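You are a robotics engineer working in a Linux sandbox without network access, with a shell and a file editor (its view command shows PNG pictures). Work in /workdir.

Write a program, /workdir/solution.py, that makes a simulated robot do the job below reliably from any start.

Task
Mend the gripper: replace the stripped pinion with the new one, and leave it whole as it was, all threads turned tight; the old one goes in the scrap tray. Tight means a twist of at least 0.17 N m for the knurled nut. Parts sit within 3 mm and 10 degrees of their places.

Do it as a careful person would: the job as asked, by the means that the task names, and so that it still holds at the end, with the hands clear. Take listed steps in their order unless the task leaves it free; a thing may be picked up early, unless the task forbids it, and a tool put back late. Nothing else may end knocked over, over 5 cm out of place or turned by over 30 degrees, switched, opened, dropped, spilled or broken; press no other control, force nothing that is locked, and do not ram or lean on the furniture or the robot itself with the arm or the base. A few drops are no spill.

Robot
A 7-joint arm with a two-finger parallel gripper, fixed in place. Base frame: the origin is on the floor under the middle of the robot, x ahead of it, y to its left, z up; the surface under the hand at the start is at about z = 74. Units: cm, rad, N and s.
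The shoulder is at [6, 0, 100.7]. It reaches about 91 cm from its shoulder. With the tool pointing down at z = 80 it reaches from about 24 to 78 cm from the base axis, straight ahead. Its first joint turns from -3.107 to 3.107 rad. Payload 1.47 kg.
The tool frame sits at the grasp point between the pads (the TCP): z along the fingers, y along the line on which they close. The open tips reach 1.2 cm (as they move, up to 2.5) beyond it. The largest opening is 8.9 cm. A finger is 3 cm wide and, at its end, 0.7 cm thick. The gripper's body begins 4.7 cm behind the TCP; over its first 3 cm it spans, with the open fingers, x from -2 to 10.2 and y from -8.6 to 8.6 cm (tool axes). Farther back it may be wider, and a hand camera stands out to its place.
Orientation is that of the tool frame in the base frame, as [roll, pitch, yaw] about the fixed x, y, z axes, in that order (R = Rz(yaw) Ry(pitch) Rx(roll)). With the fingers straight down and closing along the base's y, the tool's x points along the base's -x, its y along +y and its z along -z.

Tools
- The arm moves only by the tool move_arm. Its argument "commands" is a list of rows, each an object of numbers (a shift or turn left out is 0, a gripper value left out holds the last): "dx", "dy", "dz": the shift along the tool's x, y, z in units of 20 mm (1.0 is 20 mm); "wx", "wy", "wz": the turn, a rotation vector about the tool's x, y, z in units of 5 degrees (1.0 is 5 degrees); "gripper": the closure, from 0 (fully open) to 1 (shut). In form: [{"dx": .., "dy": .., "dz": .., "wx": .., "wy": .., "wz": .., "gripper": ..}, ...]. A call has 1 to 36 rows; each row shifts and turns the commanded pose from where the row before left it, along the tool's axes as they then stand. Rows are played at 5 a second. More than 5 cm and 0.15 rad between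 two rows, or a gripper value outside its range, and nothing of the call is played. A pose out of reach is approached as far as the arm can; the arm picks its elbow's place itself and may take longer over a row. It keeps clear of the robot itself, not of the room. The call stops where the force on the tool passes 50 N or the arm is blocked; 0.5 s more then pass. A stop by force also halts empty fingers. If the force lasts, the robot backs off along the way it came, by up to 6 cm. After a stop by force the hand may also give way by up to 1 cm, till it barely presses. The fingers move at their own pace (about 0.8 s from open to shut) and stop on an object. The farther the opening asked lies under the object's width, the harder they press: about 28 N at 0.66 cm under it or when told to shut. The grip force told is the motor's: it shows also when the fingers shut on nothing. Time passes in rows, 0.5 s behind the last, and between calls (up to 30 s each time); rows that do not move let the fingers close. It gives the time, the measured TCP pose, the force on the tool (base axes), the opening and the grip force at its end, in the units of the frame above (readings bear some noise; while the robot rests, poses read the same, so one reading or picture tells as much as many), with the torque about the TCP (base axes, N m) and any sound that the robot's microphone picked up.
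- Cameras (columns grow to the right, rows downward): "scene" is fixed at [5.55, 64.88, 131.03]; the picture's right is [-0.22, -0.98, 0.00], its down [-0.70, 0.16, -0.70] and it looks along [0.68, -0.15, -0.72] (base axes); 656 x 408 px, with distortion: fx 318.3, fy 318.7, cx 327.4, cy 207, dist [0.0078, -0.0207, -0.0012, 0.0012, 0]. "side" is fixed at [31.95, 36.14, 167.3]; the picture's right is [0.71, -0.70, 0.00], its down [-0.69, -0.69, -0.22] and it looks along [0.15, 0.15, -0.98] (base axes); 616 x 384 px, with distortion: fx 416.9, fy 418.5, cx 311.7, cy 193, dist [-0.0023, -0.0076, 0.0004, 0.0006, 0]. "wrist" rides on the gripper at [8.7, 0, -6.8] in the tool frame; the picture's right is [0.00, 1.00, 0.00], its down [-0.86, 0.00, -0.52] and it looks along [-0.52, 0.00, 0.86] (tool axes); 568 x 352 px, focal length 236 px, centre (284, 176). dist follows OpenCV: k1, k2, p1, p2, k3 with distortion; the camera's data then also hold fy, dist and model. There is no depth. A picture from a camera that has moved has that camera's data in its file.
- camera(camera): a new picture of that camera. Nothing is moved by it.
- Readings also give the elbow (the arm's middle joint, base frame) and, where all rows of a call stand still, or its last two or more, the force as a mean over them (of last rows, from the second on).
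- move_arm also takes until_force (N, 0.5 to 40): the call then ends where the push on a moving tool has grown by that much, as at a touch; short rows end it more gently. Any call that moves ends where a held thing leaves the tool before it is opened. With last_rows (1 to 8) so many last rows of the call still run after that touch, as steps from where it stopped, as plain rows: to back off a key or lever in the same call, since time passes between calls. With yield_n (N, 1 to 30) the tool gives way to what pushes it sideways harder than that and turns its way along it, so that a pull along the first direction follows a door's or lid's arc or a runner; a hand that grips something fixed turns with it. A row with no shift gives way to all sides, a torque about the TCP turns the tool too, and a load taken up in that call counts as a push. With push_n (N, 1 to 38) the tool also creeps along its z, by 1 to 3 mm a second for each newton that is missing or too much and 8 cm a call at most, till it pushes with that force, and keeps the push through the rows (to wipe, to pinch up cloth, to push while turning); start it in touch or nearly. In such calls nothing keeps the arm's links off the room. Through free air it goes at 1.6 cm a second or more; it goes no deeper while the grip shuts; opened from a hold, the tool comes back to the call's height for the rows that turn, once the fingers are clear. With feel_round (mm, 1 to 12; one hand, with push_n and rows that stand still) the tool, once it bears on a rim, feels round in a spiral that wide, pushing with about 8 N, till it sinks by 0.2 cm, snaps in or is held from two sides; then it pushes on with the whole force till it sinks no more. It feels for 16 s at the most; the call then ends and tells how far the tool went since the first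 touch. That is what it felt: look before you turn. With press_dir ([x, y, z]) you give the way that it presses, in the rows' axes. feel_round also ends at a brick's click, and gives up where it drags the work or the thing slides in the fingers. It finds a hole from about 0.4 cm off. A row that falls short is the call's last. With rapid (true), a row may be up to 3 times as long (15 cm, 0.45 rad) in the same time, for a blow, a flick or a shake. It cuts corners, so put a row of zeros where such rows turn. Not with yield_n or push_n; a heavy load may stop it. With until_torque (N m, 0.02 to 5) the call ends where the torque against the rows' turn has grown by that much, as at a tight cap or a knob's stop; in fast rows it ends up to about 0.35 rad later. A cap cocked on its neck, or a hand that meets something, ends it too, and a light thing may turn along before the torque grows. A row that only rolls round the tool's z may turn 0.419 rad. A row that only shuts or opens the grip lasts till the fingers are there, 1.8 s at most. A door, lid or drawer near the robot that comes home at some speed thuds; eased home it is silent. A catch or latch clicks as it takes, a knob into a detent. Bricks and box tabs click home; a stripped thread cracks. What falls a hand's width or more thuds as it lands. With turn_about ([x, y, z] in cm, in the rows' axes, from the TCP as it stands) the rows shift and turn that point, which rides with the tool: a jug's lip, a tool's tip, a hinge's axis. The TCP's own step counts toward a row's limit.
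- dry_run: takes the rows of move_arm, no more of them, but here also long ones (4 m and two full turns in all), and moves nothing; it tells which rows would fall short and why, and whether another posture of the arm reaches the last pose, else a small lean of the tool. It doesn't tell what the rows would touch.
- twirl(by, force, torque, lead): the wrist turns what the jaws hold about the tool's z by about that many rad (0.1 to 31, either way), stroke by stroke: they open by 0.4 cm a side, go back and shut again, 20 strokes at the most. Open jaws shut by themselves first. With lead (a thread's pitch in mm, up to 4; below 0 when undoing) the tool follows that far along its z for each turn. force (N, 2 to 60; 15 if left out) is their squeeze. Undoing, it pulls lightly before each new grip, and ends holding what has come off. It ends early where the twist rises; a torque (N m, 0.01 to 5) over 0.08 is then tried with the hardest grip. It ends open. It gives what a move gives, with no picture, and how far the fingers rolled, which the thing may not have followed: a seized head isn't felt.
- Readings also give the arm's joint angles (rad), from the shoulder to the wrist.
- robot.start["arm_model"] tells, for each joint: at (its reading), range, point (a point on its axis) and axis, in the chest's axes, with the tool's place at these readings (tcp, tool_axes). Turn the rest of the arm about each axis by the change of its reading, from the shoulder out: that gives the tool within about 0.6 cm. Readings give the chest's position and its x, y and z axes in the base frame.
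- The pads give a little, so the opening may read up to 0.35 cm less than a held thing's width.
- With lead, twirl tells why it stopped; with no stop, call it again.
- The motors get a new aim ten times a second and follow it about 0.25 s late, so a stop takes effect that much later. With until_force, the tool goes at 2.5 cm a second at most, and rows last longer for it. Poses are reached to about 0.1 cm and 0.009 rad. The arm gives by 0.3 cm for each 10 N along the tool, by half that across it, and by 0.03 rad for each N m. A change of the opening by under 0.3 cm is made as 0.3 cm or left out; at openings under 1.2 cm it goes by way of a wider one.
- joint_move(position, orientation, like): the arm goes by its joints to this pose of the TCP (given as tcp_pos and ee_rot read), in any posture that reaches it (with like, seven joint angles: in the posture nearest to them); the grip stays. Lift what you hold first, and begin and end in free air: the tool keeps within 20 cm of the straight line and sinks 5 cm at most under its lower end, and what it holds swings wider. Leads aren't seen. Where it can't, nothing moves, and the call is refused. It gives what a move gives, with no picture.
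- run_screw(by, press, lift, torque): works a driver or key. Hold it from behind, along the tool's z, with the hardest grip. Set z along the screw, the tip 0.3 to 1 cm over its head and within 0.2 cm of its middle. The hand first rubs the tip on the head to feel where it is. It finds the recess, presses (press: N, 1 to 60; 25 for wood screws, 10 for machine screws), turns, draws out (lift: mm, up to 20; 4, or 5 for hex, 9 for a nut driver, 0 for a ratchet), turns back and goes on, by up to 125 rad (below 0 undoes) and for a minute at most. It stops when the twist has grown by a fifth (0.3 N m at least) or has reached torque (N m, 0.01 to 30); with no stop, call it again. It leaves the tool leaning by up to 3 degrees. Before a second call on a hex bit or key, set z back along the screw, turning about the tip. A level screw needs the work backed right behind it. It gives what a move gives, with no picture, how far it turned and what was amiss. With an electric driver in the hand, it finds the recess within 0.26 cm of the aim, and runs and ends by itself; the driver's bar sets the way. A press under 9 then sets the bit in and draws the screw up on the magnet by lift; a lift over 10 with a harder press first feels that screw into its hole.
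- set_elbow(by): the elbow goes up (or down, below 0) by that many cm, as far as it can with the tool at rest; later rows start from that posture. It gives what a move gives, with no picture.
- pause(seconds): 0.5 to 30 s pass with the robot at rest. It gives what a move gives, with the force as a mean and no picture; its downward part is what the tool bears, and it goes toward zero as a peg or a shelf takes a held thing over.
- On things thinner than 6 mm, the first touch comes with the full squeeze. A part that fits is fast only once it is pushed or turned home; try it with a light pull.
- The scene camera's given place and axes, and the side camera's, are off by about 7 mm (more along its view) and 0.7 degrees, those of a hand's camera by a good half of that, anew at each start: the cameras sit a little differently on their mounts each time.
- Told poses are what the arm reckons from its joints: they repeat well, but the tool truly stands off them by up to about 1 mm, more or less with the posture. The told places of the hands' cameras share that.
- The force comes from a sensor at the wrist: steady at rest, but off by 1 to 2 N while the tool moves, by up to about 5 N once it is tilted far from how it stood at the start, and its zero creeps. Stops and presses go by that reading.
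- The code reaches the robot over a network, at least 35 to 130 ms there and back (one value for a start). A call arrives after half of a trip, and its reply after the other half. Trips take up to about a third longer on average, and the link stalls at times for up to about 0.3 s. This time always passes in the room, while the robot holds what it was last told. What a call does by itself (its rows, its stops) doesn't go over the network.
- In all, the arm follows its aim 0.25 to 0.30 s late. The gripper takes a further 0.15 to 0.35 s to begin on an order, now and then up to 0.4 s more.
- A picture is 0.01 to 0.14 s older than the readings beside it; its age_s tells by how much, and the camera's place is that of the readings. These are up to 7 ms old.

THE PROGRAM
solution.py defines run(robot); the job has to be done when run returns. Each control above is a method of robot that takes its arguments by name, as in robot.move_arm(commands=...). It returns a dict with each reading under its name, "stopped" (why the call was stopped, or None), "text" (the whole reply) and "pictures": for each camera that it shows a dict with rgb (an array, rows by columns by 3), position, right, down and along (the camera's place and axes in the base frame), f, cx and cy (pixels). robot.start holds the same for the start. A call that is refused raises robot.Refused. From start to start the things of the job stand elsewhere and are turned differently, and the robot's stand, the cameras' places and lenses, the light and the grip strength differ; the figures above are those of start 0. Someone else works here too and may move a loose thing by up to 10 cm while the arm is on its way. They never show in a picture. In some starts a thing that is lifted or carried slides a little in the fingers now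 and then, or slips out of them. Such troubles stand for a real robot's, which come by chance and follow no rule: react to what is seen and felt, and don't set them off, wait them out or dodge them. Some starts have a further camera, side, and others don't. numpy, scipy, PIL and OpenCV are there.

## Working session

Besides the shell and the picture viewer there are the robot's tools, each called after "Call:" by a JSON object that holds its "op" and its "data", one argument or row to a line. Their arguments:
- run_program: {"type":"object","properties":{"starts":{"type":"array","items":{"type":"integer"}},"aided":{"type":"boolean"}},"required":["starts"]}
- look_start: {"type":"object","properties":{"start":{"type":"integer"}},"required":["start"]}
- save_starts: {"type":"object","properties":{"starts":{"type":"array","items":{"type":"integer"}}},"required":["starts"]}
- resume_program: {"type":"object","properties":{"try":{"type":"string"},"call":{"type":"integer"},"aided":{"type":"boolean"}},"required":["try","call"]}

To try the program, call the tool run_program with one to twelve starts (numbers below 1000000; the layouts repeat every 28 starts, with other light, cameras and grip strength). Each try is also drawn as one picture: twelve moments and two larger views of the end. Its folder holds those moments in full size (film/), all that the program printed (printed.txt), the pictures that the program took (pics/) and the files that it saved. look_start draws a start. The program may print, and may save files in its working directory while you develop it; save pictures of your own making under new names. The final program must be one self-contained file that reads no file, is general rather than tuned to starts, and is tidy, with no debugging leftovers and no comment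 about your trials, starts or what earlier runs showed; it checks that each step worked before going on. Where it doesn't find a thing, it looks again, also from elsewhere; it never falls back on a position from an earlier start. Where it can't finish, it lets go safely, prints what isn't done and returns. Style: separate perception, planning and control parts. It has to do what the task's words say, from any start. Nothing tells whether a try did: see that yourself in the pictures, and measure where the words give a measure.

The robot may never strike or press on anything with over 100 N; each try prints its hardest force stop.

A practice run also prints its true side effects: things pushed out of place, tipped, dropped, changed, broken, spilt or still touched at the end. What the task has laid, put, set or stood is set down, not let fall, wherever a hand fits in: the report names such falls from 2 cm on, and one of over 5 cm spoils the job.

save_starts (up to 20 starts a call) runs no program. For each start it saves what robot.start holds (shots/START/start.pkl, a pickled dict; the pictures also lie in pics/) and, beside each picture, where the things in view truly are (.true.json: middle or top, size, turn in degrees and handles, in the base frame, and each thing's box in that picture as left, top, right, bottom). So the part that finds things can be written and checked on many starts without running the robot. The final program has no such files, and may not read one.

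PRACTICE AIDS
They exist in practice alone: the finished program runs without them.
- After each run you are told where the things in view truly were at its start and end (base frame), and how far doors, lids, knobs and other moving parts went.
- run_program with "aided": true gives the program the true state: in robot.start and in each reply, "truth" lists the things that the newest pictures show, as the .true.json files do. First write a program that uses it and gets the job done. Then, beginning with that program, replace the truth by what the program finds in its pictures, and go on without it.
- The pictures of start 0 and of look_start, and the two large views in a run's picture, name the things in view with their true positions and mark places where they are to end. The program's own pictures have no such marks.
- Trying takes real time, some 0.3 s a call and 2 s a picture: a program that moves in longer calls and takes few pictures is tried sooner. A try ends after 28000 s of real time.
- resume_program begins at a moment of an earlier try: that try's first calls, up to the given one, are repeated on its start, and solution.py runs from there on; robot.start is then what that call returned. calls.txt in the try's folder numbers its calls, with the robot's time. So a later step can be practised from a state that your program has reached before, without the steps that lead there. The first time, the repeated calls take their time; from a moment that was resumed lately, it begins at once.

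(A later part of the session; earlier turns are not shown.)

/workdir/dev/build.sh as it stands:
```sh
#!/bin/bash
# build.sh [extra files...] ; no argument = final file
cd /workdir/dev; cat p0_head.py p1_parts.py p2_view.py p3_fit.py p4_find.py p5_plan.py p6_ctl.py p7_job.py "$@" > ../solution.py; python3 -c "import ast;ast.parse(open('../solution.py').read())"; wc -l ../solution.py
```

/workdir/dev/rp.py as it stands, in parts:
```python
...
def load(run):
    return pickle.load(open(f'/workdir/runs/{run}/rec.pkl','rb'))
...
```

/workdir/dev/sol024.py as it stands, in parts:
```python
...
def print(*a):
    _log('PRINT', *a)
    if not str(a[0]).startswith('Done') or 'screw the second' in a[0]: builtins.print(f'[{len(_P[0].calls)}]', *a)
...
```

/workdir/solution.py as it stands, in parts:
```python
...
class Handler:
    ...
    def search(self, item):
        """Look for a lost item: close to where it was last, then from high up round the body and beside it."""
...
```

View /workdir/runs/029_start1139/film.png

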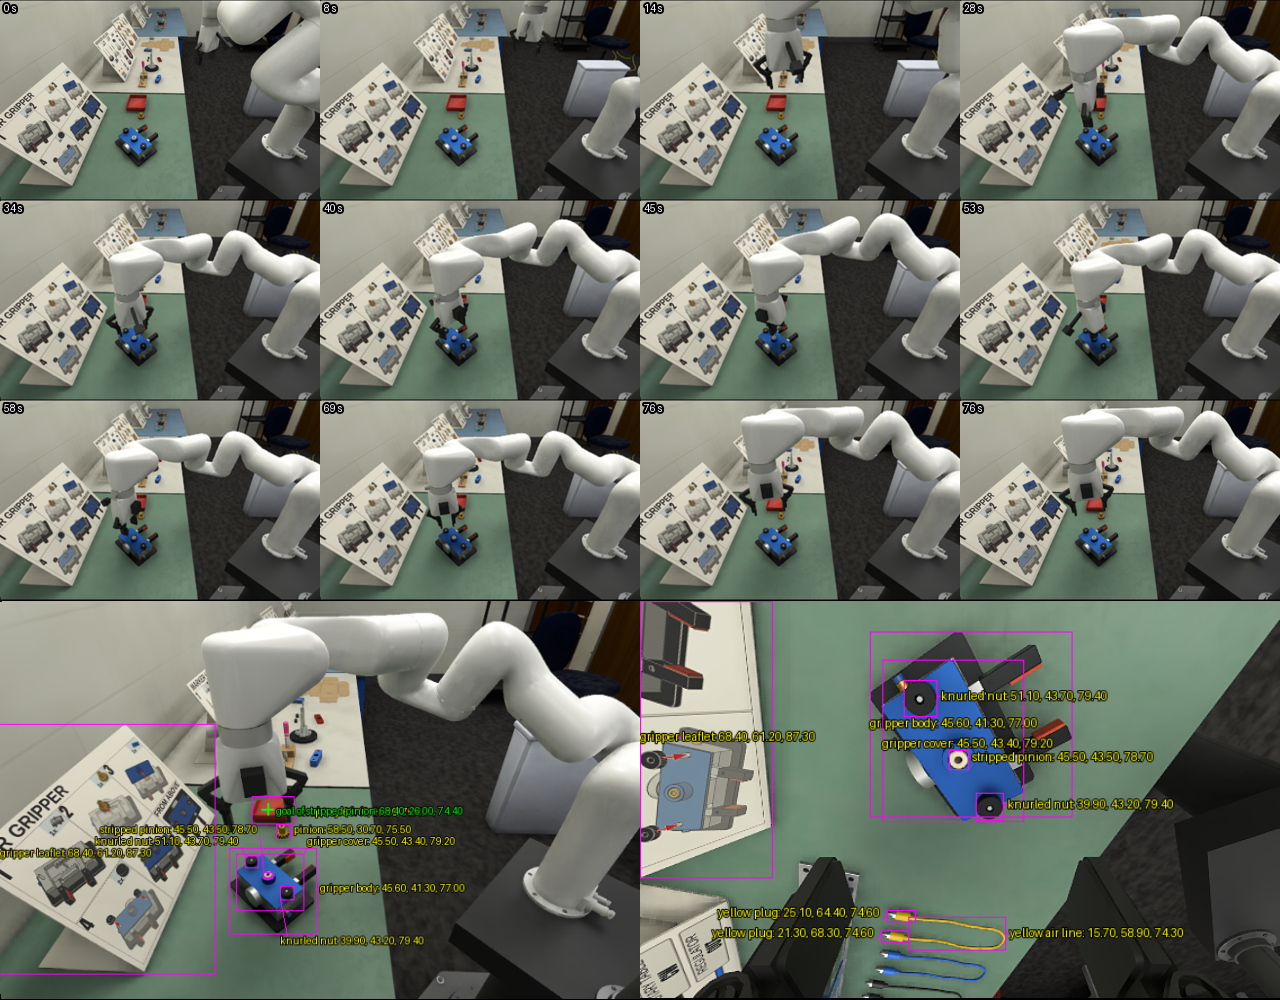

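```bash
cd /workdir; dev/build.sh tail.py
```

```text
1631 ../solution.py
```

Call:
{"op": "run_program", "data": {
  "starts": [1139],
  "aided": true
}}

```text
start 1139: the program ran to its end; ended at 73 s after 39 calls; force stops 0; side effects: none; picture: runs/030_start1139/film.png
truly, at the start (base frame, cm): gripper body middle [45.6, 41.3, 77.0], turned 3.0 degrees; pinion middle [58.5, 30.7, 75.5], turned -72.0 degrees; gripper cover middle [45.5, 43.4, 79.2], turned 3.0 degrees; knurled nut middle [39.9, 43.2, 79.4], turned 3.0 degrees; knurled nut middle [51.1, 43.7, 79.4], turned 3.0 degrees; stripped pinion middle [45.5, 43.4, 78.7], turned 3.0 degrees; scrap tray top [68.4, 26.0, 74.4], turned -45.0 degrees; scrap tray middle [68.4, 26.0, 75.4], turned -45.0 degrees; blue carriage middle [80.5, -0.1, 75.2], turned -57.0 degrees; coil spring middle [82.7, 11.7, 76.7], turned -45.0 degrees
truly, at the end (base frame, cm): gripper body middle [45.6, 41.3, 77.0], turned 3.0 degrees; pinion middle [58.5, 30.7, 75.5], turned -72.0 degrees; gripper cover middle [45.5, 43.4, 79.2], turned 3.0 degrees; knurled nut middle [39.9, 43.2, 79.4], turned 3.0 degrees; knurled nut middle [51.1, 43.7, 79.4], turned 3.0 degrees; stripped pinion middle [45.5, 43.4, 78.7], turned 3.0 degrees; scrap tray top [68.4, 26.0, 74.4], turned -45.0 degrees; gripper leaflet middle [68.4, 61.2, 87.3], turned -44.0 degrees; scrap tray middle [68.4, 26.0, 75.4], turned -45.0 degrees; yellow plug middle [25.1, 64.4, 74.6], turned -45.0 degrees; yellow air line middle [15.7, 58.9, 74.3]; yellow plug middle [21.3, 68.3, 74.6], turned -45.0 degrees; blue plug middle [17.0, 71.9, 74.6], turned -45.0 degrees
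[27] Trying again: the arm fell short.
[29] Trying again: the arm fell short.
[31] Trying again: the arm fell short.
[33] Trying again: the arm fell short.
[35] Trying again: the arm fell short.
[36] Giving up: too many setbacks with the knurled nut. Not done: take off the first nut; take off the second nut; take off the cover; put the stripped pinion in the scrap tray; fit the new pinion; put the cover back; screw the first nut tight; screw the second nut tight.
[39] The hand could not be taken clear: the arm fell short.
```

```bash
cd /workdir; cut -c1-220 runs/030_start1139/log.txt; python - <<'E'
import pickle, numpy as np
s,c=pickle.load(open('runs/030_start1139/rec.pkl','rb'))
print(s['tcp_pos'],s['ee_rot'],s['joint angles'],s['elbow'])
print(s['arm_model'])
for i,(n,k,r) in enumerate(c,1):
    if n!='camera': print(i,len(k.get('commands',[])),r['tcp_pos'],r['joint angles'],r['elbow'], [l for l in r['text'].split('\n') if 'short' in l])
print(c[26][2]['text'])
E
```

```text
[1 8]     move_arm 36  [46.3, 0.43, 103.84] q7 -2.063 F [0.2, -0.1, 0.1] T 0.0 w 8.87    
[2 11]     move_arm 10  [46.3, 0.41, 104.83] q7 -3.061 F [0.0, 0.3, 0.1] T 0.01 w 8.87   SHORT 
[3 14]     move_arm 14  [42.04, 38.28, 105.1] q7 -1.758 F [0.2, 0.0, 0.0] T 0.01 w 8.87    
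[5 18]     move_arm 16  [41.89, 38.3, 104.98] q7 0.274 F [0.0, 0.3, 0.0] T 0.01 w 8.87    
[7 22]     move_arm 16  [41.92, 38.27, 104.98] q7 2.264 F [-0.1, 0.0, -0.1] T 0.01 w 8.87    
[8 22] calibrate [ 8.57 -0.16  6.09] [45.49 43.38 78.3 ] yaw 2.6 lean 0.0 0.91
[9 24]     move_arm 6  [45.45, 43.38, 91.96] q7 2.555 F [0.0, -0.1, 0.2] T 0.01 w 8.87    
[11 28]     move_arm 16  [45.42, 43.42, 92.0] q7 0.618 F [0.0, 0.2, 0.2] T 0.01 w 8.87    
[13 32]     move_arm 16  [45.48, 43.33, 91.97] q7 -1.36 F [0.2, 0.2, 0.1] T 0.01 w 8.87    
[15 34]     move_arm 4  [45.51, 43.37, 85.0] q7 -1.333 F [0.0, 0.3, 0.0] T 0.02 w 8.87    
[17 37]     move_arm 11  [45.49, 43.42, 85.02] q7 -0.059 F [0.0, 0.2, 0.1] T 0.02 w 8.87    
[19 40]     move_arm 12  [45.49, 43.46, 85.01] q7 1.309 F [-0.3, -0.1, 0.1] T 0.01 w 8.87    
[21 43]     move_arm 11  [45.47, 43.32, 85.02] q7 2.585 F [-0.3, 0.1, 0.1] T 0.01 w 8.87    
[22 43] calibrate [8.37 0.09 6.3 ] [45.48 43.42 78.3 ] yaw 2.8 lean 0.0 0.89
[23 45]     move_arm 1  [45.48, 43.32, 85.02] q7 2.583 F [-0.3, 0.0, 0.1] T 0.01 w 0.0    
[24 50]     move_arm 21 {'until_force': 6} [45.46, 43.35, 83.98] q7 -0.129 F [0.1, 0.0, -0.2] T 0.01 w 0.0    
[25 52]     move_arm 16 {'until_force': 3} [45.49, 43.32, 82.63] q7 -0.12 F [-0.2, 0.2, 1.2] T 0.01 w 0.0  stopped in row 9: the force on the tool changed by as much a  
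[26 53]     move_arm 2  [45.53, 43.37, 84.96] q7 -0.131 F [-0.2, 0.3, 0.1] T 0.01 w 0.0    
[26 53] touch 80.21413601349978
[26 53] guesses scrap tray [array([69.43, 26.48, 74.01]), array([69.18, 26.74, 74.01])] s0.82 s0.53 s0.84 s0.36 s0.82 s0.83 s0.83 | true-est [-1.03 -0.48 -0.01] yaw -45.0 tilt 0
[26 53] guesses new pinion [array([58.39, 30.78, 74.01])] s0.60 s0.50 s0.37 | true-est [ 0.11 -0.08 -0.01] yaw -72.0 tilt 0
[27 56]     move_arm 22  [48.04, 43.34, 85.04] q7 1.044 F [-0.4, -0.1, 0.3] T 0.01 w 4.0   SHORT 
[27 56] PRINT Trying again: the arm fell short.
[28 58]     move_arm 1  [48.03, 43.34, 85.04] q7 1.044 F [-0.5, 0.1, 0.2] T 0.01 w 5.59    
[29 59]     move_arm 13  [48.43, 43.29, 85.06] q7 1.173 F [0.3, 0.4, 0.1] T 0.01 w 4.0   SHORT 
[29 59] PRINT Trying again: the arm fell short.
[30 61]     move_arm 1  [48.43, 43.29, 85.05] q7 1.173 F [0.3, 0.4, 0.1] T 0.01 w 5.59    
[31 62]     move_arm 12  [48.83, 43.14, 85.08] q7 1.312 F [-0.4, 0.0, -0.4] T 0.01 w 4.0   SHORT 
[31 62] PRINT Trying again: the arm fell short.
[32 64]     move_arm 1  [48.83, 43.14, 85.08] q7 1.312 F [-0.4, -0.1, -0.5] T 0.01 w 5.59    
[33 65]     move_arm 11  [49.21, 43.1, 85.13] q7 1.424 F [0.1, 0.0, 0.3] T 0.01 w 4.0   SHORT 
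[33 65] PRINT Trying again: the arm fell short.
[34 66]     move_arm 1  [49.21, 43.1, 85.13] q7 1.424 F [0.1, 0.0, 0.1] T 0.01 w 5.59    
[35 68]     move_arm 10  [49.57, 42.96, 85.09] q7 1.555 F [0.1, 0.0, 0.2] T 0.01 w 4.0   SHORT 
[35 68] PRINT Trying again: the arm fell short.
[36 69]     move_arm 1  [49.56, 42.96, 85.09] q7 1.555 F [0.3, -0.1, 0.2] T 0.01 w 5.59    
[36 69] PRINT Giving up: too many setbacks with the knurled nut. Not done: take off the first nut; take off the second nut; take off the cover; put the stripped pinion in the scrap tray; fit the new pinion; put the cover
[37 70]     move_arm 1  [49.56, 42.96, 85.09] q7 1.555 F [0.2, 0.0, 0.3] T 0.01 w 7.21    
[38 72]     move_arm 3  [45.47, 43.41, 84.99] q7 1.604 F [0.0, 0.3, 0.3] T 0.01 w 7.21    
[39 73]     move_arm 5  [45.63, 43.46, 93.78] q7 1.522 F [0.1, 0.0, 0.2] T 0.01 w 8.87   SHORT 
[39 73] PRINT The hand could not be taken clear: the arm fell short.
[46.3, 0.46, 99.5] [3.141, 0.0, -3.14] [1.504, 1.098, -2.035, 2.124, 0.927, 1.67, 2.372] [12.3, 24.62, 116.19]
{'at': [1.50412, 1.09694, -2.03575, 2.12494, 0.92607, 1.67045, 2.37243], 'range': [[-3.05433, 3.05433], [-2.02458, 2.05949], [-3.05433, 3.05433], [-0.05236, 3.15905], [-3.05433, 3.05433], [-1.65806, 3.10669], [-3.05433, 3.05433]], 'point': [[6.0, 0.0, 0.0], [6.0, 0.0, 0.0], [7.74, 26.01, 13.37], [12.35, 24.63, 15.46], [40.83, 5.73, 23.49], [40.83, 5.73, 23.49], [46.29, 0.44, 13.79]], 'axis': [[0.0, 0.0, 1.0], [-0.9978, 0.0667, 0.0], [0.0593, 0.8879, 0.4563], [0.4745, 0.3771, -0.7954], [0.7156, -0.6914, 0.0992], [0.6949, 0.7192, -0.0002], [-0.0003, 0.0001, -1.0]], 'slides': [False, False, False, False, False, False, False], 'tcp': [46.29, 0.45, -1.19], 'tool_axes': [[-1.0, -0.001, 0.0003], [-0.001, 1.0, 0.0001], [-0.0003, 0.0001, -1.0]]}
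1 36 [46.3, 0.43, 103.84] [2.389, 0.34, -2.485, 2.103, 0.215, 1.314, -2.063] [3.89, 6.31, 129.71] []
2 10 [46.3, 0.41, 104.83] [3.06, 0.255, -3.058, 2.072, 0.017, 1.33, -3.061] [3.69, 0.6, 130.4] ['out of reach, approached as far as the arm can: row 9 (row 9: joint 1, 3, 7 at its end (1 is at the shoulder); short by 0.1 cm and 0.087 rad)']
3 14 [42.04, 38.28, 105.1] [2.937, -0.37, -1.904, 1.595, -0.353, 1.426, -1.758] [19.0, 2.4, 127.39] []
5 16 [41.89, 38.3, 104.98] [2.918, -0.396, -1.862, 1.597, -0.386, 1.438, 0.274] [19.49, 2.09, 127.12] []
7 16 [41.92, 38.27, 104.98] [2.918, -0.387, -1.871, 1.599, -0.375, 1.431, 2.264] [19.31, 2.1, 127.22] []
9 6 [45.45, 43.38, 91.96] [3.06, -1.002, -1.709, 1.539, -0.993, 1.47, 2.555] [31.4, 3.1, 115.93] []
11 16 [45.42, 43.42, 92.0] [3.056, -1.176, -1.541, 1.518, -1.173, 1.618, 0.618] [33.27, 2.89, 112.09] []
13 16 [45.48, 43.33, 91.97] [3.058, -1.255, -1.464, 1.522, -1.262, 1.684, -1.36] [33.99, 2.9, 110.3] []
15 4 [45.51, 43.37, 85.0] [3.035, -1.33, -1.56, 1.6, -1.332, 1.574, -1.333] [34.8, 2.19, 107.69] []
17 11 [45.49, 43.42, 85.02] [3.042, -1.243, -1.641, 1.599, -1.243, 1.501, -0.059] [34.22, 2.41, 109.81] []
19 12 [45.49, 43.46, 85.01] [3.054, -1.133, -1.742, 1.609, -1.133, 1.401, 1.309] [33.29, 2.8, 112.3] []
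21 11 [45.47, 43.32, 85.02] [3.065, -1.052, -1.817, 1.623, -1.049, 1.332, 2.585] [32.42, 3.1, 114.09] []
23 1 [45.48, 43.32, 85.02] [3.065, -1.052, -1.817, 1.623, -1.049, 1.332, 2.583] [32.42, 3.1, 114.09] []
24 21 [45.46, 43.35, 83.98] [3.032, -1.272, -1.635, 1.618, -1.279, 1.492, -0.129] [34.49, 2.11, 108.99] []
25 16 [45.49, 43.32, 82.63] [3.032, -1.302, -1.642, 1.627, -1.309, 1.485, -0.12] [34.8, 2.1, 108.1] []
26 2 [45.53, 43.37, 84.96] [3.033, -1.272, -1.614, 1.607, -1.276, 1.517, -0.131] [34.5, 2.19, 109.1] []
27 22 [48.04, 43.34, 85.04] [3.058, -1.363, -1.545, 1.515, -1.365, 1.604, 1.044] [35.0, 2.91, 106.9] ['out of reach, approached as far as the arm can: row 10 (row 10: joint 1 at its end (1 is at the shoulder); short by 0.2 cm and 0.122 rad)']
28 1 [48.03, 43.34, 85.04] [3.06, -1.363, -1.546, 1.515, -1.363, 1.602, 1.044] [35.0, 2.91, 106.9] []
29 13 [48.43, 43.29, 85.06] [3.061, -1.354, -1.557, 1.503, -1.354, 1.595, 1.173] [34.92, 2.91, 107.1] ['out of reach, approached as far as the arm can: row 2 (row 2: joint 1 at its end (1 is at the shoulder); short by 0.2 cm and 0.122 rad)']
30 1 [48.43, 43.29, 85.05] [3.061, -1.354, -1.557, 1.503, -1.354, 1.595, 1.173] [34.92, 2.91, 107.1] []
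31 12 [48.83, 43.14, 85.08] [3.06, -1.365, -1.548, 1.496, -1.368, 1.604, 1.312] [34.99, 2.9, 106.79] ['out of reach, approached as far as the arm can: row 2 (row 2: joint 1 at its end (1 is at the shoulder); short by 0.2 cm and 0.122 rad)']
32 1 [48.83, 43.14, 85.08] [3.06, -1.365, -1.548, 1.496, -1.368, 1.604, 1.312] [34.99, 2.9, 106.79] []
33 11 [49.21, 43.1, 85.13] [3.063, -1.286, -1.628, 1.487, -1.285, 1.534, 1.424] [34.5, 3.02, 108.59] ['out of reach, approached as far as the arm can: row 2 (row 2: joint 1 at its end (1 is at the shoulder); short by 0.2 cm and 0.122 rad)']
34 1 [49.21, 43.1, 85.13] [3.063, -1.286, -1.628, 1.487, -1.286, 1.534, 1.424] [34.5, 3.02, 108.59] []
35 10 [49.57, 42.96, 85.09] [3.06, -1.293, -1.625, 1.48, -1.286, 1.536, 1.555] [34.6, 2.9, 108.49] ['out of reach, approached as far as the arm can: row 2 (row 2: joint 1 at its end (1 is at the shoulder); short by 0.2 cm and 0.122 rad)']
36 1 [49.56, 42.96, 85.09] [3.06, -1.293, -1.625, 1.48, -1.286, 1.536, 1.555] [34.6, 2.9, 108.49] []
37 1 [49.56, 42.96, 85.09] [3.06, -1.293, -1.625, 1.48, -1.286, 1.536, 1.555] [34.6, 2.9, 108.49] []
38 3 [45.47, 43.41, 84.99] [3.033, -1.272, -1.611, 1.611, -1.281, 1.518, 1.604] [34.52, 2.21, 109.09] []
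39 5 [45.63, 43.46, 93.78] [3.061, -1.056, -1.62, 1.503, -1.059, 1.559, 1.522] [32.0, 3.18, 114.9] ['out of reach, approached as far as the arm can: row 4 (row 4: joint 1 at its end (1 is at the shoulder); short by 2.3 cm and 0.0 rad)']
clock: 56.2
tcp_pos: [48.04, 43.34, 85.04]
ee_rot: [-3.138, -0.002, 0.393]
contact_force: [-0.4, -0.1, 0.3]
torque: [0.02, -0.07, 0.01]
gripper_width: 4.0
grasp_force: 0.1
joint angles: [3.058, -1.363, -1.545, 1.515, -1.365, 1.604, 1.044]
elbow: [35.0, 2.91, 106.9]
out of reach, approached as far as the arm can: row 10 (row 10: joint 1 at its end (1 is at the shoulder); short by 0.2 cm and 0.122 rad)
joints allow a turn about the tool's z of: [1.92, -4.014]
chest position: [-0.0, 0.01, 100.7]
chest axes: [[1.0, 0.0, 0.0], [0.0, 1.0, 0.0], [0.0, 0.0, 1.0]]
```

```bash
cd /workdir; cp dev/v2/solution.py solution.py; python - <<'E'
import pickle, glob, numpy as np, re
seen={}
for f in glob.glob('shots/*/start.pkl'):
    s=pickle.load(open(f,'rb')); seen[int(f.split('/')[1])]=s
for f in glob.glob('runs/*/rec.pkl'):
    n=int(re.search(r'start(\d+)',f).group(1))
    if n in seen: continue
    try: s,c=pickle.load(open(f,'rb'))
    except Exception as e: continue
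    if s.get('clock',0)==0: seen[n]={k:s[k] for k in ('tcp_pos','ee_rot','joint angles','elbow')}
print(len(seen))
for n in sorted(seen,key=lambda n:(n%28,n)):
    s=seen[n]; print(n%28,n,s['tcp_pos'],round(s['ee_rot'][2],2),[round(q,2) for q in s['joint angles']])
E
```

```text
43
0 0 [42.79, 27.32, 101.54] 3.14 [0.63, -0.07, 0.01, 1.97, 0.0, 1.23, -2.5]
1 1 [9.36, 35.76, 100.11] 3.14 [1.46, -0.4, 0.02, 2.33, 0.01, 1.21, -1.67]
2 2 [38.41, 13.59, 102.02] 3.14 [1.2, -0.56, -0.65, 2.29, -0.34, 1.33, -2.43]
3 3 [14.8, 42.8, 105.49] 3.14 [1.36, -0.14, 0.01, 1.95, 0.0, 1.34, -1.77]
4 4 [40.58, 18.09, 103.51] -3.14 [1.26, -0.39, -0.66, 2.15, -0.24, 1.32, -2.44]
5 5 [37.89, 9.99, 108.69] -3.14 [1.16, -0.63, -0.6, 2.14, -0.34, 1.55, -2.48]
6 6 [30.67, 33.86, 99.46] 3.14 [0.94, -0.18, 0.0, 2.16, 0.0, 1.17, -2.2]
6 202 [24.49, 45.04, 103.03] 3.14 [1.13, 0.02, 0.05, 1.83, -0.0, 1.28, -1.96]
7 7 [28.22, 28.13, 100.45] -3.14 [0.9, -0.4, 0.01, 2.33, 0.0, 1.22, -2.24]
8 8 [38.59, 13.35, 103.15] -3.14 [1.22, -0.57, -0.65, 2.26, -0.34, 1.37, -2.43]
9 9 [43.34, 28.23, 107.45] 3.14 [0.65, -0.04, 0.0, 1.78, 0.0, 1.4, -2.49]
10 10 [39.02, 24.82, 106.79] -3.14 [0.78, -0.23, -0.12, 1.99, -0.03, 1.38, -2.47]
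11 11 [23.86, 42.24, 100.45] 3.14 [1.17, -0.06, 0.01, 2.0, 0.0, 1.2, -1.97]
12 12 [16.82, 37.68, 101.03] -3.14 [1.3, -0.29, -0.01, 2.21, -0.0, 1.22, -1.85]
13 13 [4.59, 42.44, 104.06] -3.14 [1.58, -0.18, 0.03, 2.02, 0.0, 1.3, -1.54]
14 14 [7.06, 48.29, 107.94] -3.14 [1.54, 0.02, 0.01, 1.7, 0.0, 1.43, -1.59]
15 15 [37.45, 31.18, 109.55] 3.14 [0.77, -0.12, 0.01, 1.8, 0.0, 1.46, -2.36]
16 16 [25.87, 35.8, 103.18] -3.14 [1.07, -0.23, -0.01, 2.1, -0.0, 1.28, -2.08]
16 100 [19.55, 37.53, 102.81] -3.14 [1.24, -0.27, -0.01, 2.14, -0.0, 1.27, -1.91]
17 17 [14.53, 38.93, 99.79] 3.14 [1.36, -0.26, -0.0, 2.22, -0.0, 1.18, -1.78]
17 101 [30.52, 40.51, 109.24] 3.14 [1.02, -0.01, 0.01, 1.7, 0.0, 1.46, -2.11]
18 18 [46.03, 27.08, 103.11] 3.14 [0.53, 0.01, 0.06, 1.84, 0.0, 1.29, -2.55]
18 102 [38.14, 8.82, 109.95] 3.14 [1.56, -0.86, -0.78, 2.07, -0.57, 1.74, -2.25]
19 19 [45.31, 9.58, 108.87] 3.14 [1.62, -0.63, -1.0, 1.92, -0.52, 1.59, -2.43]
19 103 [5.78, 51.24, 108.67] 3.14 [1.57, 0.12, 0.01, 1.55, 0.0, 1.47, -1.57]
19 215 [41.04, 3.91, 108.55] 3.14 [1.41, -0.81, -0.84, 2.07, -0.57, 1.67, -2.45]
19 1139 [46.3, 0.46, 99.5] -3.14 [1.5, 1.1, -2.04, 2.12, 0.93, 1.67, 2.37]
20 20 [46.36, 26.51, 101.4] -3.14 [0.5, 0.02, 0.08, 1.89, -0.0, 1.24, -2.56]
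20 104 [46.74, 25.8, 99.18] 3.14 [0.41, 0.03, 0.16, 1.94, -0.01, 1.18, -2.57]
21 21 [41.06, 18.95, 101.33] 3.14 [1.18, -0.33, -0.6, 2.18, -0.2, 1.24, -2.47]
21 105 [42.39, 32.45, 102.51] 3.14 [0.69, 0.03, 0.04, 1.84, -0.0, 1.27, -2.41]
22 22 [20.07, 43.27, 105.69] -3.14 [1.21, -0.09, 0.04, 1.88, 0.0, 1.35, -1.89]
22 106 [30.77, 31.71, 99.91] 3.14 [0.9, -0.25, 0.01, 2.21, 0.0, 1.18, -2.24]
23 23 [44.66, 6.39, 103.78] 3.14 [1.51, -0.71, -1.0, 2.1, -0.58, 1.49, -2.45]
23 107 [44.2, 26.84, 105.19] -3.14 [0.6, -0.04, 0.01, 1.85, 0.0, 1.34, -2.53]
24 24 [26.59, 41.85, 106.86] -3.14 [1.1, -0.04, 0.01, 1.8, 0.0, 1.39, -2.03]
24 108 [32.27, 35.28, 100.1] 3.14 [0.92, -0.12, 0.01, 2.07, 0.0, 1.19, -2.21]
25 25 [40.51, 34.76, 107.82] 3.14 [0.76, 0.04, 0.03, 1.68, -0.0, 1.43, -2.35]
25 109 [36.21, 32.45, 100.64] 3.14 [0.82, -0.11, -0.0, 2.05, 0.0, 1.21, -2.32]
26 26 [26.2, 26.94, 101.94] -3.14 [0.93, -0.48, 0.0, 2.35, 0.0, 1.28, -2.21]
26 110 [8.59, 49.97, 102.29] 3.14 [1.52, 0.07, 0.0, 1.79, 0.0, 1.27, -1.62]
27 27 [-0.09, 48.12, 106.7] 3.14 [1.7, 0.02, 0.0, 1.73, 0.0, 1.39, -1.45]
27 111 [0.7, 49.16, 106.85] -3.14 [1.67, 0.05, 0.01, 1.69, 0.0, 1.4, -1.46]
```

Call:
{"op": "save_starts", "data": {
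  "starts": [2000,2001,2002,2003,2004,2005,2006,2007,2008,2009,2010,2011,2012,2013,2014,2015,2016,2017,2018,2019]
}}

```text
shots/2000: start.pkl, pics/000_scene.true.json, pics/000_wrist.true.json, pics/000_side.true.json
shots/2001: start.pkl, pics/000_scene.true.json, pics/000_wrist.true.json, pics/000_side.true.json
shots/2002: start.pkl, pics/000_scene.true.json, pics/000_wrist.true.json, pics/000_side.true.json
shots/2003: start.pkl, pics/000_scene.true.json, pics/000_wrist.true.json, pics/000_side.true.json
shots/2004: start.pkl, pics/000_scene.true.json, pics/000_wrist.true.json, pics/000_side.true.json
shots/2005: start.pkl, pics/000_scene.true.json, pics/000_wrist.true.json, pics/000_side.true.json
shots/2006: start.pkl, pics/000_scene.true.json, pics/000_wrist.true.json, pics/000_side.true.json
shots/2007: start.pkl, pics/000_scene.true.json, pics/000_wrist.true.json, pics/000_side.true.json
shots/2008: start.pkl, pics/000_scene.true.json, pics/000_wrist.true.json, pics/000_side.true.json
shots/2009: start.pkl, pics/000_scene.true.json, pics/000_wrist.true.json, pics/000_side.true.json
shots/2010: start.pkl, pics/000_scene.true.json, pics/000_wrist.true.json, pics/000_side.true.json
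shots/2011: start.pkl, pics/000_scene.true.json, pics/000_wrist.true.json, pics/000_side.true.json
shots/2012: start.pkl, pics/000_scene.true.json, pics/000_wrist.true.json, pics/000_side.true.json
shots/2013: start.pkl, pics/000_scene.true.json, pics/000_wrist.true.json, pics/000_side.true.json
shots/2014: start.pkl, pics/000_scene.true.json, pics/000_wrist.true.json, pics/000_side.true.json
shots/2015: start.pkl, pics/000_scene.true.json, pics/000_wrist.true.json, pics/000_side.true.json
shots/2016: start.pkl, pics/000_scene.true.json, pics/000_wrist.true.json, pics/000_side.true.json
shots/2017: start.pkl, pics/000_scene.true.json, pics/000_wrist.true.json, pics/000_side.true.json
shots/2018: start.pkl, pics/000_scene.true.json, pics/000_wrist.true.json, pics/000_side.true.json
shots/2019: start.pkl, pics/000_scene.true.json, pics/000_wrist.true.json, pics/000_side.true.json
```

```bash
cd /workdir; python - <<'E'
import glob, json, re, numpy as np
rows=[]
for f in glob.glob('runs/*/pics/000_wrist.json'):
    n=int(re.search(r'start(\d+)',f).group(1)); j=json.load(open(f)); rows.append((n,j['position']))
d=dict(rows); print(len(d))
az={n:np.arctan2(p[1],p[0]+8.7-6) for n,p in d.items()}
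print([(n,n%28,round(a,2)) for n,a in sorted(az.items(),key=lambda x:x[1])[:20]])
print([(n,n%28,round(a,2)) for n,a in sorted(az.items(),key=lambda x:x[1])[-6:]])
E
grep -rn "joint_move" dev/*.py | head
```

```text
66
[(1139, 19, np.float64(0.01)), (1124, 4, np.float64(0.04)), (215, 19, np.float64(0.11)), (23, 23, np.float64(0.17)), (19, 19, np.float64(0.24)), (102, 18, np.float64(0.27)), (5, 5, np.float64(0.31)), (1132, 12, np.float64(0.34)), (8, 8, np.float64(0.39)), (2, 2, np.float64(0.4)), (1130, 10, np.float64(0.41)), (1125, 5, np.float64(0.47)), (4, 4, np.float64(0.48)), (1126, 6, np.float64(0.5)), (21, 21, np.float64(0.5)), (104, 20, np.float64(0.57)), (1131, 11, np.float64(0.57)), (20, 20, np.float64(0.58)), (18, 18, np.float64(0.6)), (1127, 7, np.float64(0.6))]
[(27, 27, np.float64(1.69)), (1133, 13, np.float64(1.72)), (1128, 8, np.float64(1.76)), (1121, 1, np.float64(1.77)), (1122, 2, np.float64(1.82)), (1142, 22, np.float64(1.96))]
```

```bash
cd /workdir; cat > dev/post.py <<'E'
import pickle, glob, numpy as np, sys
lo,hi=int(sys.argv[1]),int(sys.argv[2]); out=[]
for f in glob.glob('shots/*/start.pkl'):
    n=int(f.split('/')[1])
    if lo<=n<=hi:
        s=pickle.load(open(f,'rb')); p=s['tcp_pos']; out.append((round(float(np.arctan2(p[1],p[0]-6)),2),n,n%28,p,round(s['ee_rot'][2],2),[round(q,2) for q in s['joint angles']]))
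out.sort(); k=int(sys.argv[3]) if len(sys.argv)>3 else 100
print(len(out))
for o in (out if len(out)<=2*k else out[:k]+out[-3:]): print(*o)
E
python dev/post.py 2000 2019; python - <<'E'
import json,glob,numpy as np
r={}
for n in range(28):
    for f in glob.glob(f'/workdir/shots/{n}/pics/000_scene.true.json'):
        T=json.load(open(f)); T=T if isinstance(T,list) else T.get('things',T)
        for t in T:
            if t['name']=='gripper body': c=t['centre']; r[n]=round(float(np.arctan2(c[1],c[0]-6)),2)
print(sorted(r.items(),key=lambda x:x[1]))
E
```

```text
20
-0.07 2007 19 [38.34, -2.33, 105.46] -3.14 [1.25, -0.98, -0.81, 2.22, -0.65, 1.69, -2.52]
0.1 2004 16 [46.07, 4.17, 101.08] 3.14 [1.56, -0.79, -1.1, 2.12, -0.69, 1.48, -2.44]
0.36 2016 0 [44.02, 14.16, 100.99] -3.14 [1.08, -0.3, -0.65, 2.16, -0.19, 1.23, -2.62]
0.52 2006 18 [42.11, 20.7, 100.79] 3.14 [0.87, -0.21, -0.32, 2.14, -0.07, 1.21, -2.56]
0.55 2019 3 [40.83, 21.58, 102.29] -3.14 [0.9, -0.24, -0.31, 2.12, -0.08, 1.25, -2.52]
0.59 2000 12 [46.03, 27.08, 102.51] -3.14 [0.54, 0.02, 0.06, 1.85, -0.0, 1.27, -2.54]
0.61 2003 15 [45.57, 27.83, 99.84] 3.14 [0.53, 0.03, 0.08, 1.92, -0.0, 1.2, -2.53]
0.73 2012 24 [42.33, 32.58, 106.6] 3.14 [0.69, 0.03, 0.04, 1.72, -0.0, 1.39, -2.41]
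0.75 2011 23 [38.44, 30.39, 108.37] -3.14 [0.73, -0.12, 0.02, 1.83, 0.0, 1.42, -2.39]
0.82 2009 21 [39.46, 36.01, 107.85] -3.14 [0.8, 0.04, 0.02, 1.67, -0.0, 1.43, -2.32]
0.85 2014 26 [31.65, 29.37, 104.1] 3.14 [0.83, -0.3, 0.02, 2.14, 0.01, 1.31, -2.29]
0.86 2010 22 [35.29, 34.17, 109.65] -3.14 [0.84, -0.09, 0.02, 1.77, 0.0, 1.46, -2.28]
0.96 2018 2 [30.19, 34.84, 107.62] -3.14 [0.96, -0.19, 0.0, 1.93, 0.0, 1.4, -2.18]
1.08 2005 17 [26.87, 39.07, 103.29] -3.14 [1.08, -0.12, 0.0, 1.98, 0.0, 1.28, -2.06]
1.14 2015 27 [26.03, 43.22, 109.04] -3.14 [1.11, -0.0, 0.03, 1.69, 0.0, 1.45, -2.0]
1.2 2008 20 [19.41, 34.35, 106.6] -3.14 [1.14, -0.38, 0.05, 2.13, 0.02, 1.39, -1.96]
1.22 2013 25 [23.23, 46.73, 108.92] 3.14 [1.17, 0.07, 0.05, 1.61, -0.0, 1.46, -1.92]
1.29 2017 1 [20.06, 49.48, 105.28] 3.14 [1.29, 0.12, 0.0, 1.65, 0.0, 1.37, -1.85]
1.36 2002 14 [14.93, 41.57, 100.27] 3.14 [1.34, -0.17, 0.02, 2.12, 0.0, 1.19, -1.78]
1.57 2001 13 [6.14, 44.44, 101.84] 3.14 [1.55, -0.11, 0.02, 2.02, 0.0, 1.24, -1.58]
[(4, 0.34), (7, 0.69), (12, 0.71), (15, 0.78), (18, 0.8), (19, 0.81), (21, 0.81), (6, 0.83), (10, 0.83), (16, 0.86), (14, 0.87), (23, 0.87), (9, 0.94), (20, 0.94), (11, 0.96), (3, 1.0), (13, 1.01), (24, 1.04), (8, 1.06), (25, 1.06), (2, 1.07), (17, 1.07), (0, 1.1), (27, 1.11), (5, 1.15), (1, 1.2), (26, 1.2), (22, 1.27)]
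```

```bash
cd /workdir; python - <<'E'
import glob, pickle, numpy as np, re
out=[]
for f in sorted(glob.glob('runs/*/rec.pkl')):
    try: s,c=pickle.load(open(f,'rb'))
    except Exception: continue
    q=np.array([r['joint angles'] for n,k,r in c if 'joint angles' in r]); p=np.array([r['tcp_pos'] for n,k,r in c if 'joint angles' in r])
    if len(q)<12: continue
    k=8+np.abs(q[8:,2]).argmax()
    out.append((round(abs(q[k,2]),2),f.split('/')[1],k,q[k].round(2).tolist(),p[k].tolist(), 'minq2',round(q[8:,1].min(),2)))
out.sort(reverse=True); print(len(out))
for o in out[:14]: print(*o)
print(np.percentile([o[0] for o in out],[50,75,90,95]))
print(sorted(o[-1] for o in out)[:15])
E
```

```text
106
2.66 017_start10 154 [-1.53, -0.41, 2.66, 2.2, 0.33, 0.61, -1.89] [26.29, 43.41, 77.05] minq2 -1.28
2.66 016_start18 128 [-2.0, -0.74, 2.66, 1.31, 0.35, 1.17, -1.78] [49.94, 47.29, 87.9] minq2 -1.21
2.37 021_start4 377 [2.56, 0.38, -2.37, 2.06, 0.27, 1.36, -2.24] [44.17, 13.47, 105.03] minq2 -0.25
2.03 020_start23 62 [3.04, -0.69, -2.03, 1.88, -0.72, 1.04, 2.48] [41.45, 40.45, 85.01] minq2 -1.34
1.85 020_start16 302 [-0.5, 0.86, 1.85, 1.74, -0.82, 1.66, -1.39] [40.68, 33.53, 104.97] minq2 0.01
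1.82 030_start1139 11 [3.06, -1.05, -1.82, 1.62, -1.05, 1.33, 2.58] [45.47, 43.32, 85.02] minq2 -1.36
1.8 019_start23 389 [-1.23, -0.92, 1.8, 1.86, 0.97, 1.22, 1.4] [41.42, 40.21, 84.98] minq2 -0.92
1.68 017_start25 141 [-0.63, 1.07, 1.68, 2.13, -1.09, 1.4, -0.84] [39.79, 30.6, 88.09] minq2 -0.47
1.68 016_start19 77 [2.15, 1.27, -1.68, 2.15, 1.26, 1.49, 1.47] [37.18, 33.49, 85.07] minq2 0.06
1.66 021_start13 412 [1.49, 0.98, -1.66, 1.25, 1.02, 1.82, 1.48] [51.71, 35.61, 104.95] minq2 -0.09
1.65 023_start19 102 [2.18, 1.26, -1.65, 1.97, 1.25, 1.52, 1.32] [33.71, 41.59, 86.06] minq2 0.69
1.57 020_start19 448 [1.88, 1.16, -1.57, 1.91, 1.19, 1.44, 1.38] [44.65, 34.65, 86.0] minq2 0.23
1.56 023_start11 571 [-0.03, 0.71, 1.56, 1.52, -0.72, 1.6, -1.53] [33.2, 45.86, 104.98] minq2 0.19
1.55 019_start19 224 [1.98, 0.84, -1.55, 2.27, 1.04, 1.04, -1.2] [44.92, 23.68, 84.91] minq2 0.65
[0.88   1.1925 1.61   1.815 ]
[np.float64(-1.5), np.float64(-1.36), np.float64(-1.34), np.float64(-1.28), np.float64(-1.21), np.float64(-0.92), np.float64(-0.47), np.float64(-0.35), np.float64(-0.33), np.float64(-0.3), np.float64(-0.25), np.float64(-0.2), np.float64(-0.16), np.float64(-0.14), np.float64(-0.14)]
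```

```bash
cd /workdir; cat dev/ed.py; for f in dev/p*.py; do [ -f dev/v2/$(basename $f) ] && (cmp -s $f dev/v2/$(basename $f) || echo differs $f); done; ls dev/v2
```

```text
def sub(f, old, new):
    s=open('/workdir/dev/'+f).read(); assert s.count(old)==1,(f,s.count(old),old[:60]); open('/workdir/dev/'+f,'w').write(s.replace(old,new))
def between(f, a, b, new):
    s=open('/workdir/dev/'+f).read(); i=s.index(a); j=s.index(b,i) if b else len(s); open('/workdir/dev/'+f,'w').write(s[:i]+new+s[j:])
p0_head.py
p1_parts.py
p2_view.py
p3_fit.py
p4_find.py
p5_plan.py
p6_ctl.py
p7_job.py
solution.py
```

```bash
cd /workdir; python - <<'E'
import glob, pickle, numpy as np, re
for f in sorted(glob.glob('runs/02[1-8]*/rec.pkl')):
    s,c=pickle.load(open(f,'rb'))
    R=[r for n,k,r in c if 'joint angles' in r]
    q=np.array([r['joint angles'] for r in R]); p=np.array([r['tcp_pos'] for r in R])
    if len(q)<12: continue
    k=8+np.abs(q[8:,2]).argmax()
    short=[(i,[l[-75:] for l in r['text'].split('\n') if 'out of reach' in l][0]) for i,r in enumerate(R) if 'out of reach' in r['text']]
    if abs(q[k,2])>0.9 or short: print(f.split('/')[1],len(q),'max',k,q[k,:3].round(2).tolist(),'n>0.9:',int((np.abs(q[8:,2])>0.9).sum()),'end',q[-1,2].round(2),'short',len(short),short[:1])
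E
```

```text
021_start1 585 max 475 [2.18, 0.86, -1.32] n>0.9: 50 end -0.38 short 0 []
021_start11 520 max 332 [1.18, 0.78, -1.08] n>0.9: 28 end -0.26 short 0 []
021_start13 565 max 412 [1.49, 0.98, -1.66] n>0.9: 108 end -0.73 short 0 []
021_start14 618 max 453 [1.57, 0.78, -1.14] n>0.9: 17 end -0.39 short 0 []
021_start15 604 max 531 [-0.16, 0.7, 1.26] n>0.9: 70 end 1.05 short 0 []
021_start2 696 max 95 [2.07, 0.79, -1.08] n>0.9: 38 end -0.95 short 0 []
021_start4 661 max 377 [2.56, 0.38, -2.37] n>0.9: 306 end -1.05 short 0 []
021_start8 453 max 164 [1.99, 0.6, -1.07] n>0.9: 16 end -0.11 short 0 []
021_start9 519 max 222 [1.5, 0.61, -0.94] n>0.9: 3 end 0.54 short 0 []
022_start12 253 max 74 [1.59, 0.35, -0.96] n>0.9: 2 end -0.07 short 0 []
022_start27 255 max 41 [1.95, 0.54, -1.01] n>0.9: 2 end 0.06 short 0 []
022_start3 250 max 111 [1.81, 0.18, -1.2] n>0.9: 7 end -0.06 short 0 []
022_start5 157 max 105 [1.9, 0.58, -1.0] n>0.9: 2 end -0.04 short 0 []
023_start11 621 max 571 [-0.03, 0.71, 1.56] n>0.9: 105 end 1.01 short 0 []
023_start19 286 max 102 [2.18, 1.26, -1.65] n>0.9: 278 end -1.19 short 0 []
024_start102 253 max 118 [2.06, 0.83, -1.52] n>0.9: 205 end -0.22 short 0 []
024_start111 265 max 42 [1.92, 0.52, -0.98] n>0.9: 2 end 0.02 short 0 []
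026_start215 315 max 47 [1.96, 1.1, -1.45] n>0.9: 147 end -0.33 short 0 []
027_start215 337 max 108 [2.17, 0.84, -1.52] n>0.9: 188 end -0.31 short 0 []
```

```bash
cd /workdir; python - <<'E'
import pickle, numpy as np
def show(run,a,b):
    s,c=pickle.load(open(f'runs/{run}/rec.pkl','rb')); print(run, s['joint angles'])
    R=[r for n,k,r in c if 'joint angles' in r]
    for i in range(a,min(b,len(R))):
        r=R[i]; print(i,r['tcp_pos'],np.round(r['ee_rot'],1).tolist(),np.round(r['joint angles'],2).tolist(),r['elbow'],'SHORT' if 'out of reach' in r['text'] else '')
show('020_start23',0,30)
show('021_start4',366,386)
E
```

```text
020_start23 [1.508, -0.709, -1.002, 2.1, -0.583, 1.491, -2.452]
0 [44.69, 6.42, 105.04] [-3.1, 0.0, 3.1] [1.51, -0.7, -0.99, 2.07, -0.57, 1.52, -2.46] [9.31, -16.91, 125.0] 
1 [37.6, 36.09, 104.96] [-3.1, 0.0, 2.9] [1.85, 0.0, -1.0, 1.8, 0.0, 1.34, -2.0] [9.4, 4.0, 130.01] 
2 [37.58, 36.03, 105.04] [3.1, 0.0, 0.8] [1.73, 0.0, -0.88, 1.8, 0.0, 1.34, 0.0] [9.52, 4.01, 129.99] 
3 [37.7, 36.15, 105.02] [-3.1, 0.0, -1.2] [1.62, 0.0, -0.77, 1.8, 0.0, 1.34, 2.0] [9.48, 4.1, 130.0] 
4 [41.57, 40.35, 91.98] [3.1, 0.0, -1.2] [1.56, 0.37, -0.8, 1.83, 0.3, 1.06, 1.79] [10.0, 13.9, 126.73] 
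5 [41.45, 40.32, 92.02] [3.1, -0.0, 0.8] [1.33, 0.3, -0.54, 1.84, 0.18, 1.04, -0.12] [11.71, 12.0, 127.3] 
6 [41.43, 40.36, 91.98] [3.1, 0.0, 2.9] [1.1, 0.27, -0.28, 1.85, 0.09, 1.03, -2.07] [13.1, 10.7, 127.6] 
7 [41.5, 40.21, 84.99] [-3.1, -0.0, 2.8] [1.07, 0.37, -0.24, 1.93, 0.12, 0.86, -2.08] [14.39, 12.81, 126.21] 
8 [41.51, 40.36, 85.03] [3.1, 0.0, 1.5] [1.25, 0.39, -0.44, 1.92, 0.21, 0.87, -0.84] [13.0, 14.11, 125.9] 
9 [41.52, 40.34, 85.07] [-3.1, 0.0, 0.2] [1.48, 0.46, -0.7, 1.92, 0.37, 0.9, 0.44] [10.82, 16.1, 125.3] 
10 [41.53, 40.33, 84.91] [3.1, 0.0, -1.2] [1.68, 0.57, -0.95, 1.9, 0.56, 0.96, 1.63] [8.31, 18.7, 123.69] 
11 [41.53, 40.32, 84.92] [3.1, 0.0, -1.2] [1.68, 0.57, -0.95, 1.9, 0.56, 0.96, 1.62] [8.31, 18.7, 123.69] 
12 [41.38, 40.37, 83.99] [3.1, -0.0, 0.4] [1.43, 0.45, -0.64, 1.93, 0.34, 0.87, 0.24] [11.39, 16.09, 125.19] 
13 [41.49, 40.33, 82.63] [3.1, -0.0, 0.4] [1.44, 0.49, -0.64, 1.93, 0.38, 0.85, 0.22] [11.38, 16.81, 124.58] 
14 [41.38, 40.35, 85.02] [3.1, -0.0, 0.4] [1.45, 0.44, -0.66, 1.92, 0.34, 0.89, 0.25] [11.1, 15.79, 125.4] 
15 [43.58, 35.06, 85.01] [3.1, 0.0, -1.2] [1.66, 0.5, -1.0, 2.0, 0.53, 0.92, 1.63] [8.9, 16.91, 125.0] 
16 [43.54, 35.22, 83.73] [3.1, 0.0, -1.2] [1.64, 0.52, -0.97, 2.01, 0.56, 0.9, 1.62] [9.1, 17.5, 124.6] 
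17 [43.51, 35.15, 83.77] [3.1, 0.0, -1.2] [1.64, 0.52, -0.97, 2.01, 0.56, 0.9, 1.62] [9.11, 17.4, 124.61] 
18 [43.5, 35.2, 81.48] [-3.1, -0.0, -1.2] [1.61, 0.56, -0.92, 2.02, 0.6, 0.85, 1.59] [9.5, 18.4, 123.8] 
19 [43.57, 35.13, 81.51] [-3.1, 0.0, 2.8] [0.94, 0.36, -0.2, 2.05, 0.1, 0.74, -2.07] [15.73, 11.69, 126.3] 
20 [43.54, 35.16, 81.51] [3.1, -0.0, -1.2] [1.61, 0.56, -0.93, 2.02, 0.6, 0.86, 1.58] [9.41, 18.49, 123.8] 
21 [43.5, 35.14, 81.57] [-3.1, 0.0, 2.8] [0.98, 0.36, -0.23, 2.05, 0.11, 0.74, -2.08] [15.5, 11.89, 126.3] 
22 [43.53, 35.17, 81.61] [-3.1, -0.0, -1.2] [1.62, 0.56, -0.93, 2.02, 0.6, 0.86, 1.59] [9.39, 18.5, 123.81] 
23 [43.53, 35.12, 81.64] [-3.1, 0.0, 2.8] [0.97, 0.36, -0.23, 2.05, 0.11, 0.74, -2.09] [15.52, 11.8, 126.3] 
24 [43.53, 35.14, 81.67] [-3.1, -0.0, -1.2] [1.61, 0.56, -0.93, 2.02, 0.59, 0.86, 1.59] [9.4, 18.41, 123.82] 
25 [43.51, 35.13, 81.72] [-3.1, 0.0, 2.8] [0.94, 0.36, -0.2, 2.05, 0.09, 0.74, -2.07] [15.7, 11.59, 126.39] 
26 [43.51, 35.17, 81.7] [-3.1, -0.0, -1.2] [1.6, 0.55, -0.91, 2.02, 0.57, 0.85, 1.61] [9.7, 18.09, 124.0] 
27 [43.54, 35.12, 81.75] [-3.1, 0.0, 2.8] [0.94, 0.35, -0.19, 2.05, 0.09, 0.74, -2.07] [15.7, 11.49, 126.41] 
28 [43.5, 35.21, 81.79] [3.1, -0.0, -1.2] [1.6, 0.55, -0.92, 2.02, 0.58, 0.86, 1.6] [9.6, 18.2, 124.01] 
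29 [43.53, 35.12, 81.83] [-3.1, 0.0, 2.8] [0.96, 0.35, -0.21, 2.05, 0.09, 0.75, -2.07] [15.61, 11.61, 126.43] 
021_start4 [1.26, -0.393, -0.658, 2.145, -0.244, 1.321, -2.442]
366 [48.29, 19.73, 86.5] [-3.1, 0.0, 1.8] [1.52, 0.29, -1.12, 2.19, 0.34, 0.86, -1.65] [11.21, 10.29, 128.11] 
367 [48.93, 19.95, 85.95] [-3.1, 0.0, 2.5] [1.36, 0.26, -0.96, 2.18, 0.3, 0.83, -2.32] [12.41, 9.5, 128.21] 
368 [48.77, 19.86, 85.89] [-3.1, -0.0, 0.4] [1.68, 0.55, -1.35, 2.16, 0.68, 0.96, -0.49] [9.2, 16.9, 124.99] 
369 [48.78, 19.85, 86.1] [3.1, -0.0, -1.7] [1.74, 0.95, -1.55, 2.1, 1.02, 1.25, 1.4] [7.09, 24.5, 117.59] 
370 [49.79, 15.46, 84.98] [3.1, 0.0, -1.8] [1.66, 0.96, -1.54, 2.14, 1.05, 1.23, 1.38] [9.09, 24.4, 117.4] 
371 [49.83, 15.42, 104.94] [3.1, 0.0, -1.8] [1.71, 0.8, -1.88, 1.8, 0.75, 1.62, 1.51] [8.3, 20.31, 122.29] 
372 [43.41, 17.45, 105.01] [3.1, 0.0, -1.6] [1.99, 0.86, -2.06, 1.98, 0.74, 1.64, 1.36] [1.8, 20.6, 121.7] 
373 [43.46, 17.42, 105.04] [3.1, 0.0, 0.4] [2.37, 0.47, -2.16, 2.02, 0.39, 1.41, -0.34] [1.38, 10.6, 128.11] 
374 [43.37, 17.46, 105.01] [3.1, 0.0, 2.4] [2.64, 0.35, -2.34, 2.04, 0.26, 1.36, -2.22] [1.98, 6.51, 129.51] 
375 [49.72, 15.51, 84.88] [-3.1, -0.0, 2.3] [2.62, -0.24, -2.26, 2.22, -0.25, 0.79, -1.81] [16.69, -1.51, 128.39] 
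376 [49.67, 15.43, 105.03] [-3.1, -0.0, 2.3] [2.5, 0.09, -2.2, 1.86, 0.08, 1.34, -2.06] [8.89, 3.21, 130.21] 
377 [44.17, 13.47, 105.03] [3.1, -0.0, 2.3] [2.56, 0.38, -2.37, 2.06, 0.27, 1.36, -2.24] [1.91, 7.1, 129.3] 
378 [44.13, 13.5, 105.0] [3.1, 0.0, 0.3] [2.12, 0.65, -2.11, 2.03, 0.54, 1.49, -0.48] [1.72, 15.63, 125.7] 
379 [44.21, 13.46, 104.95] [-3.1, 0.0, -1.7] [1.79, 1.05, -2.11, 1.99, 0.87, 1.78, 1.24] [5.19, 24.51, 117.49] 
380 [49.72, 15.48, 85.98] [3.1, -0.0, -2.2] [1.64, 1.27, -1.7, 2.1, 1.25, 1.53, 1.68] [9.19, 28.1, 109.9] 
381 [67.67, 44.72, 86.04] [-3.0, 0.2, -1.9] [1.04, 1.4, -1.46, 0.75, 1.46, 1.4, 2.15] [25.2, 22.29, 105.11] 
382 [49.76, 15.55, 86.03] [-3.1, 0.0, -2.2] [1.65, 1.27, -1.7, 2.12, 1.26, 1.52, 1.68] [8.99, 28.11, 109.91] 
383 [49.84, 15.44, 86.05] [3.1, 0.0, -0.9] [1.66, 1.13, -1.64, 2.12, 1.16, 1.4, 0.42] [9.01, 26.7, 113.49] 
384 [67.86, 44.72, 85.84] [-2.9, -0.1, -0.6] [1.01, 1.36, -1.32, 0.73, 1.31, 1.34, 0.88] [25.61, 21.91, 105.71] 
385 [49.81, 15.44, 85.76] [3.1, 0.0, -0.9] [1.66, 1.12, -1.63, 2.12, 1.16, 1.39, 0.42] [9.0, 26.6, 113.7] 
```

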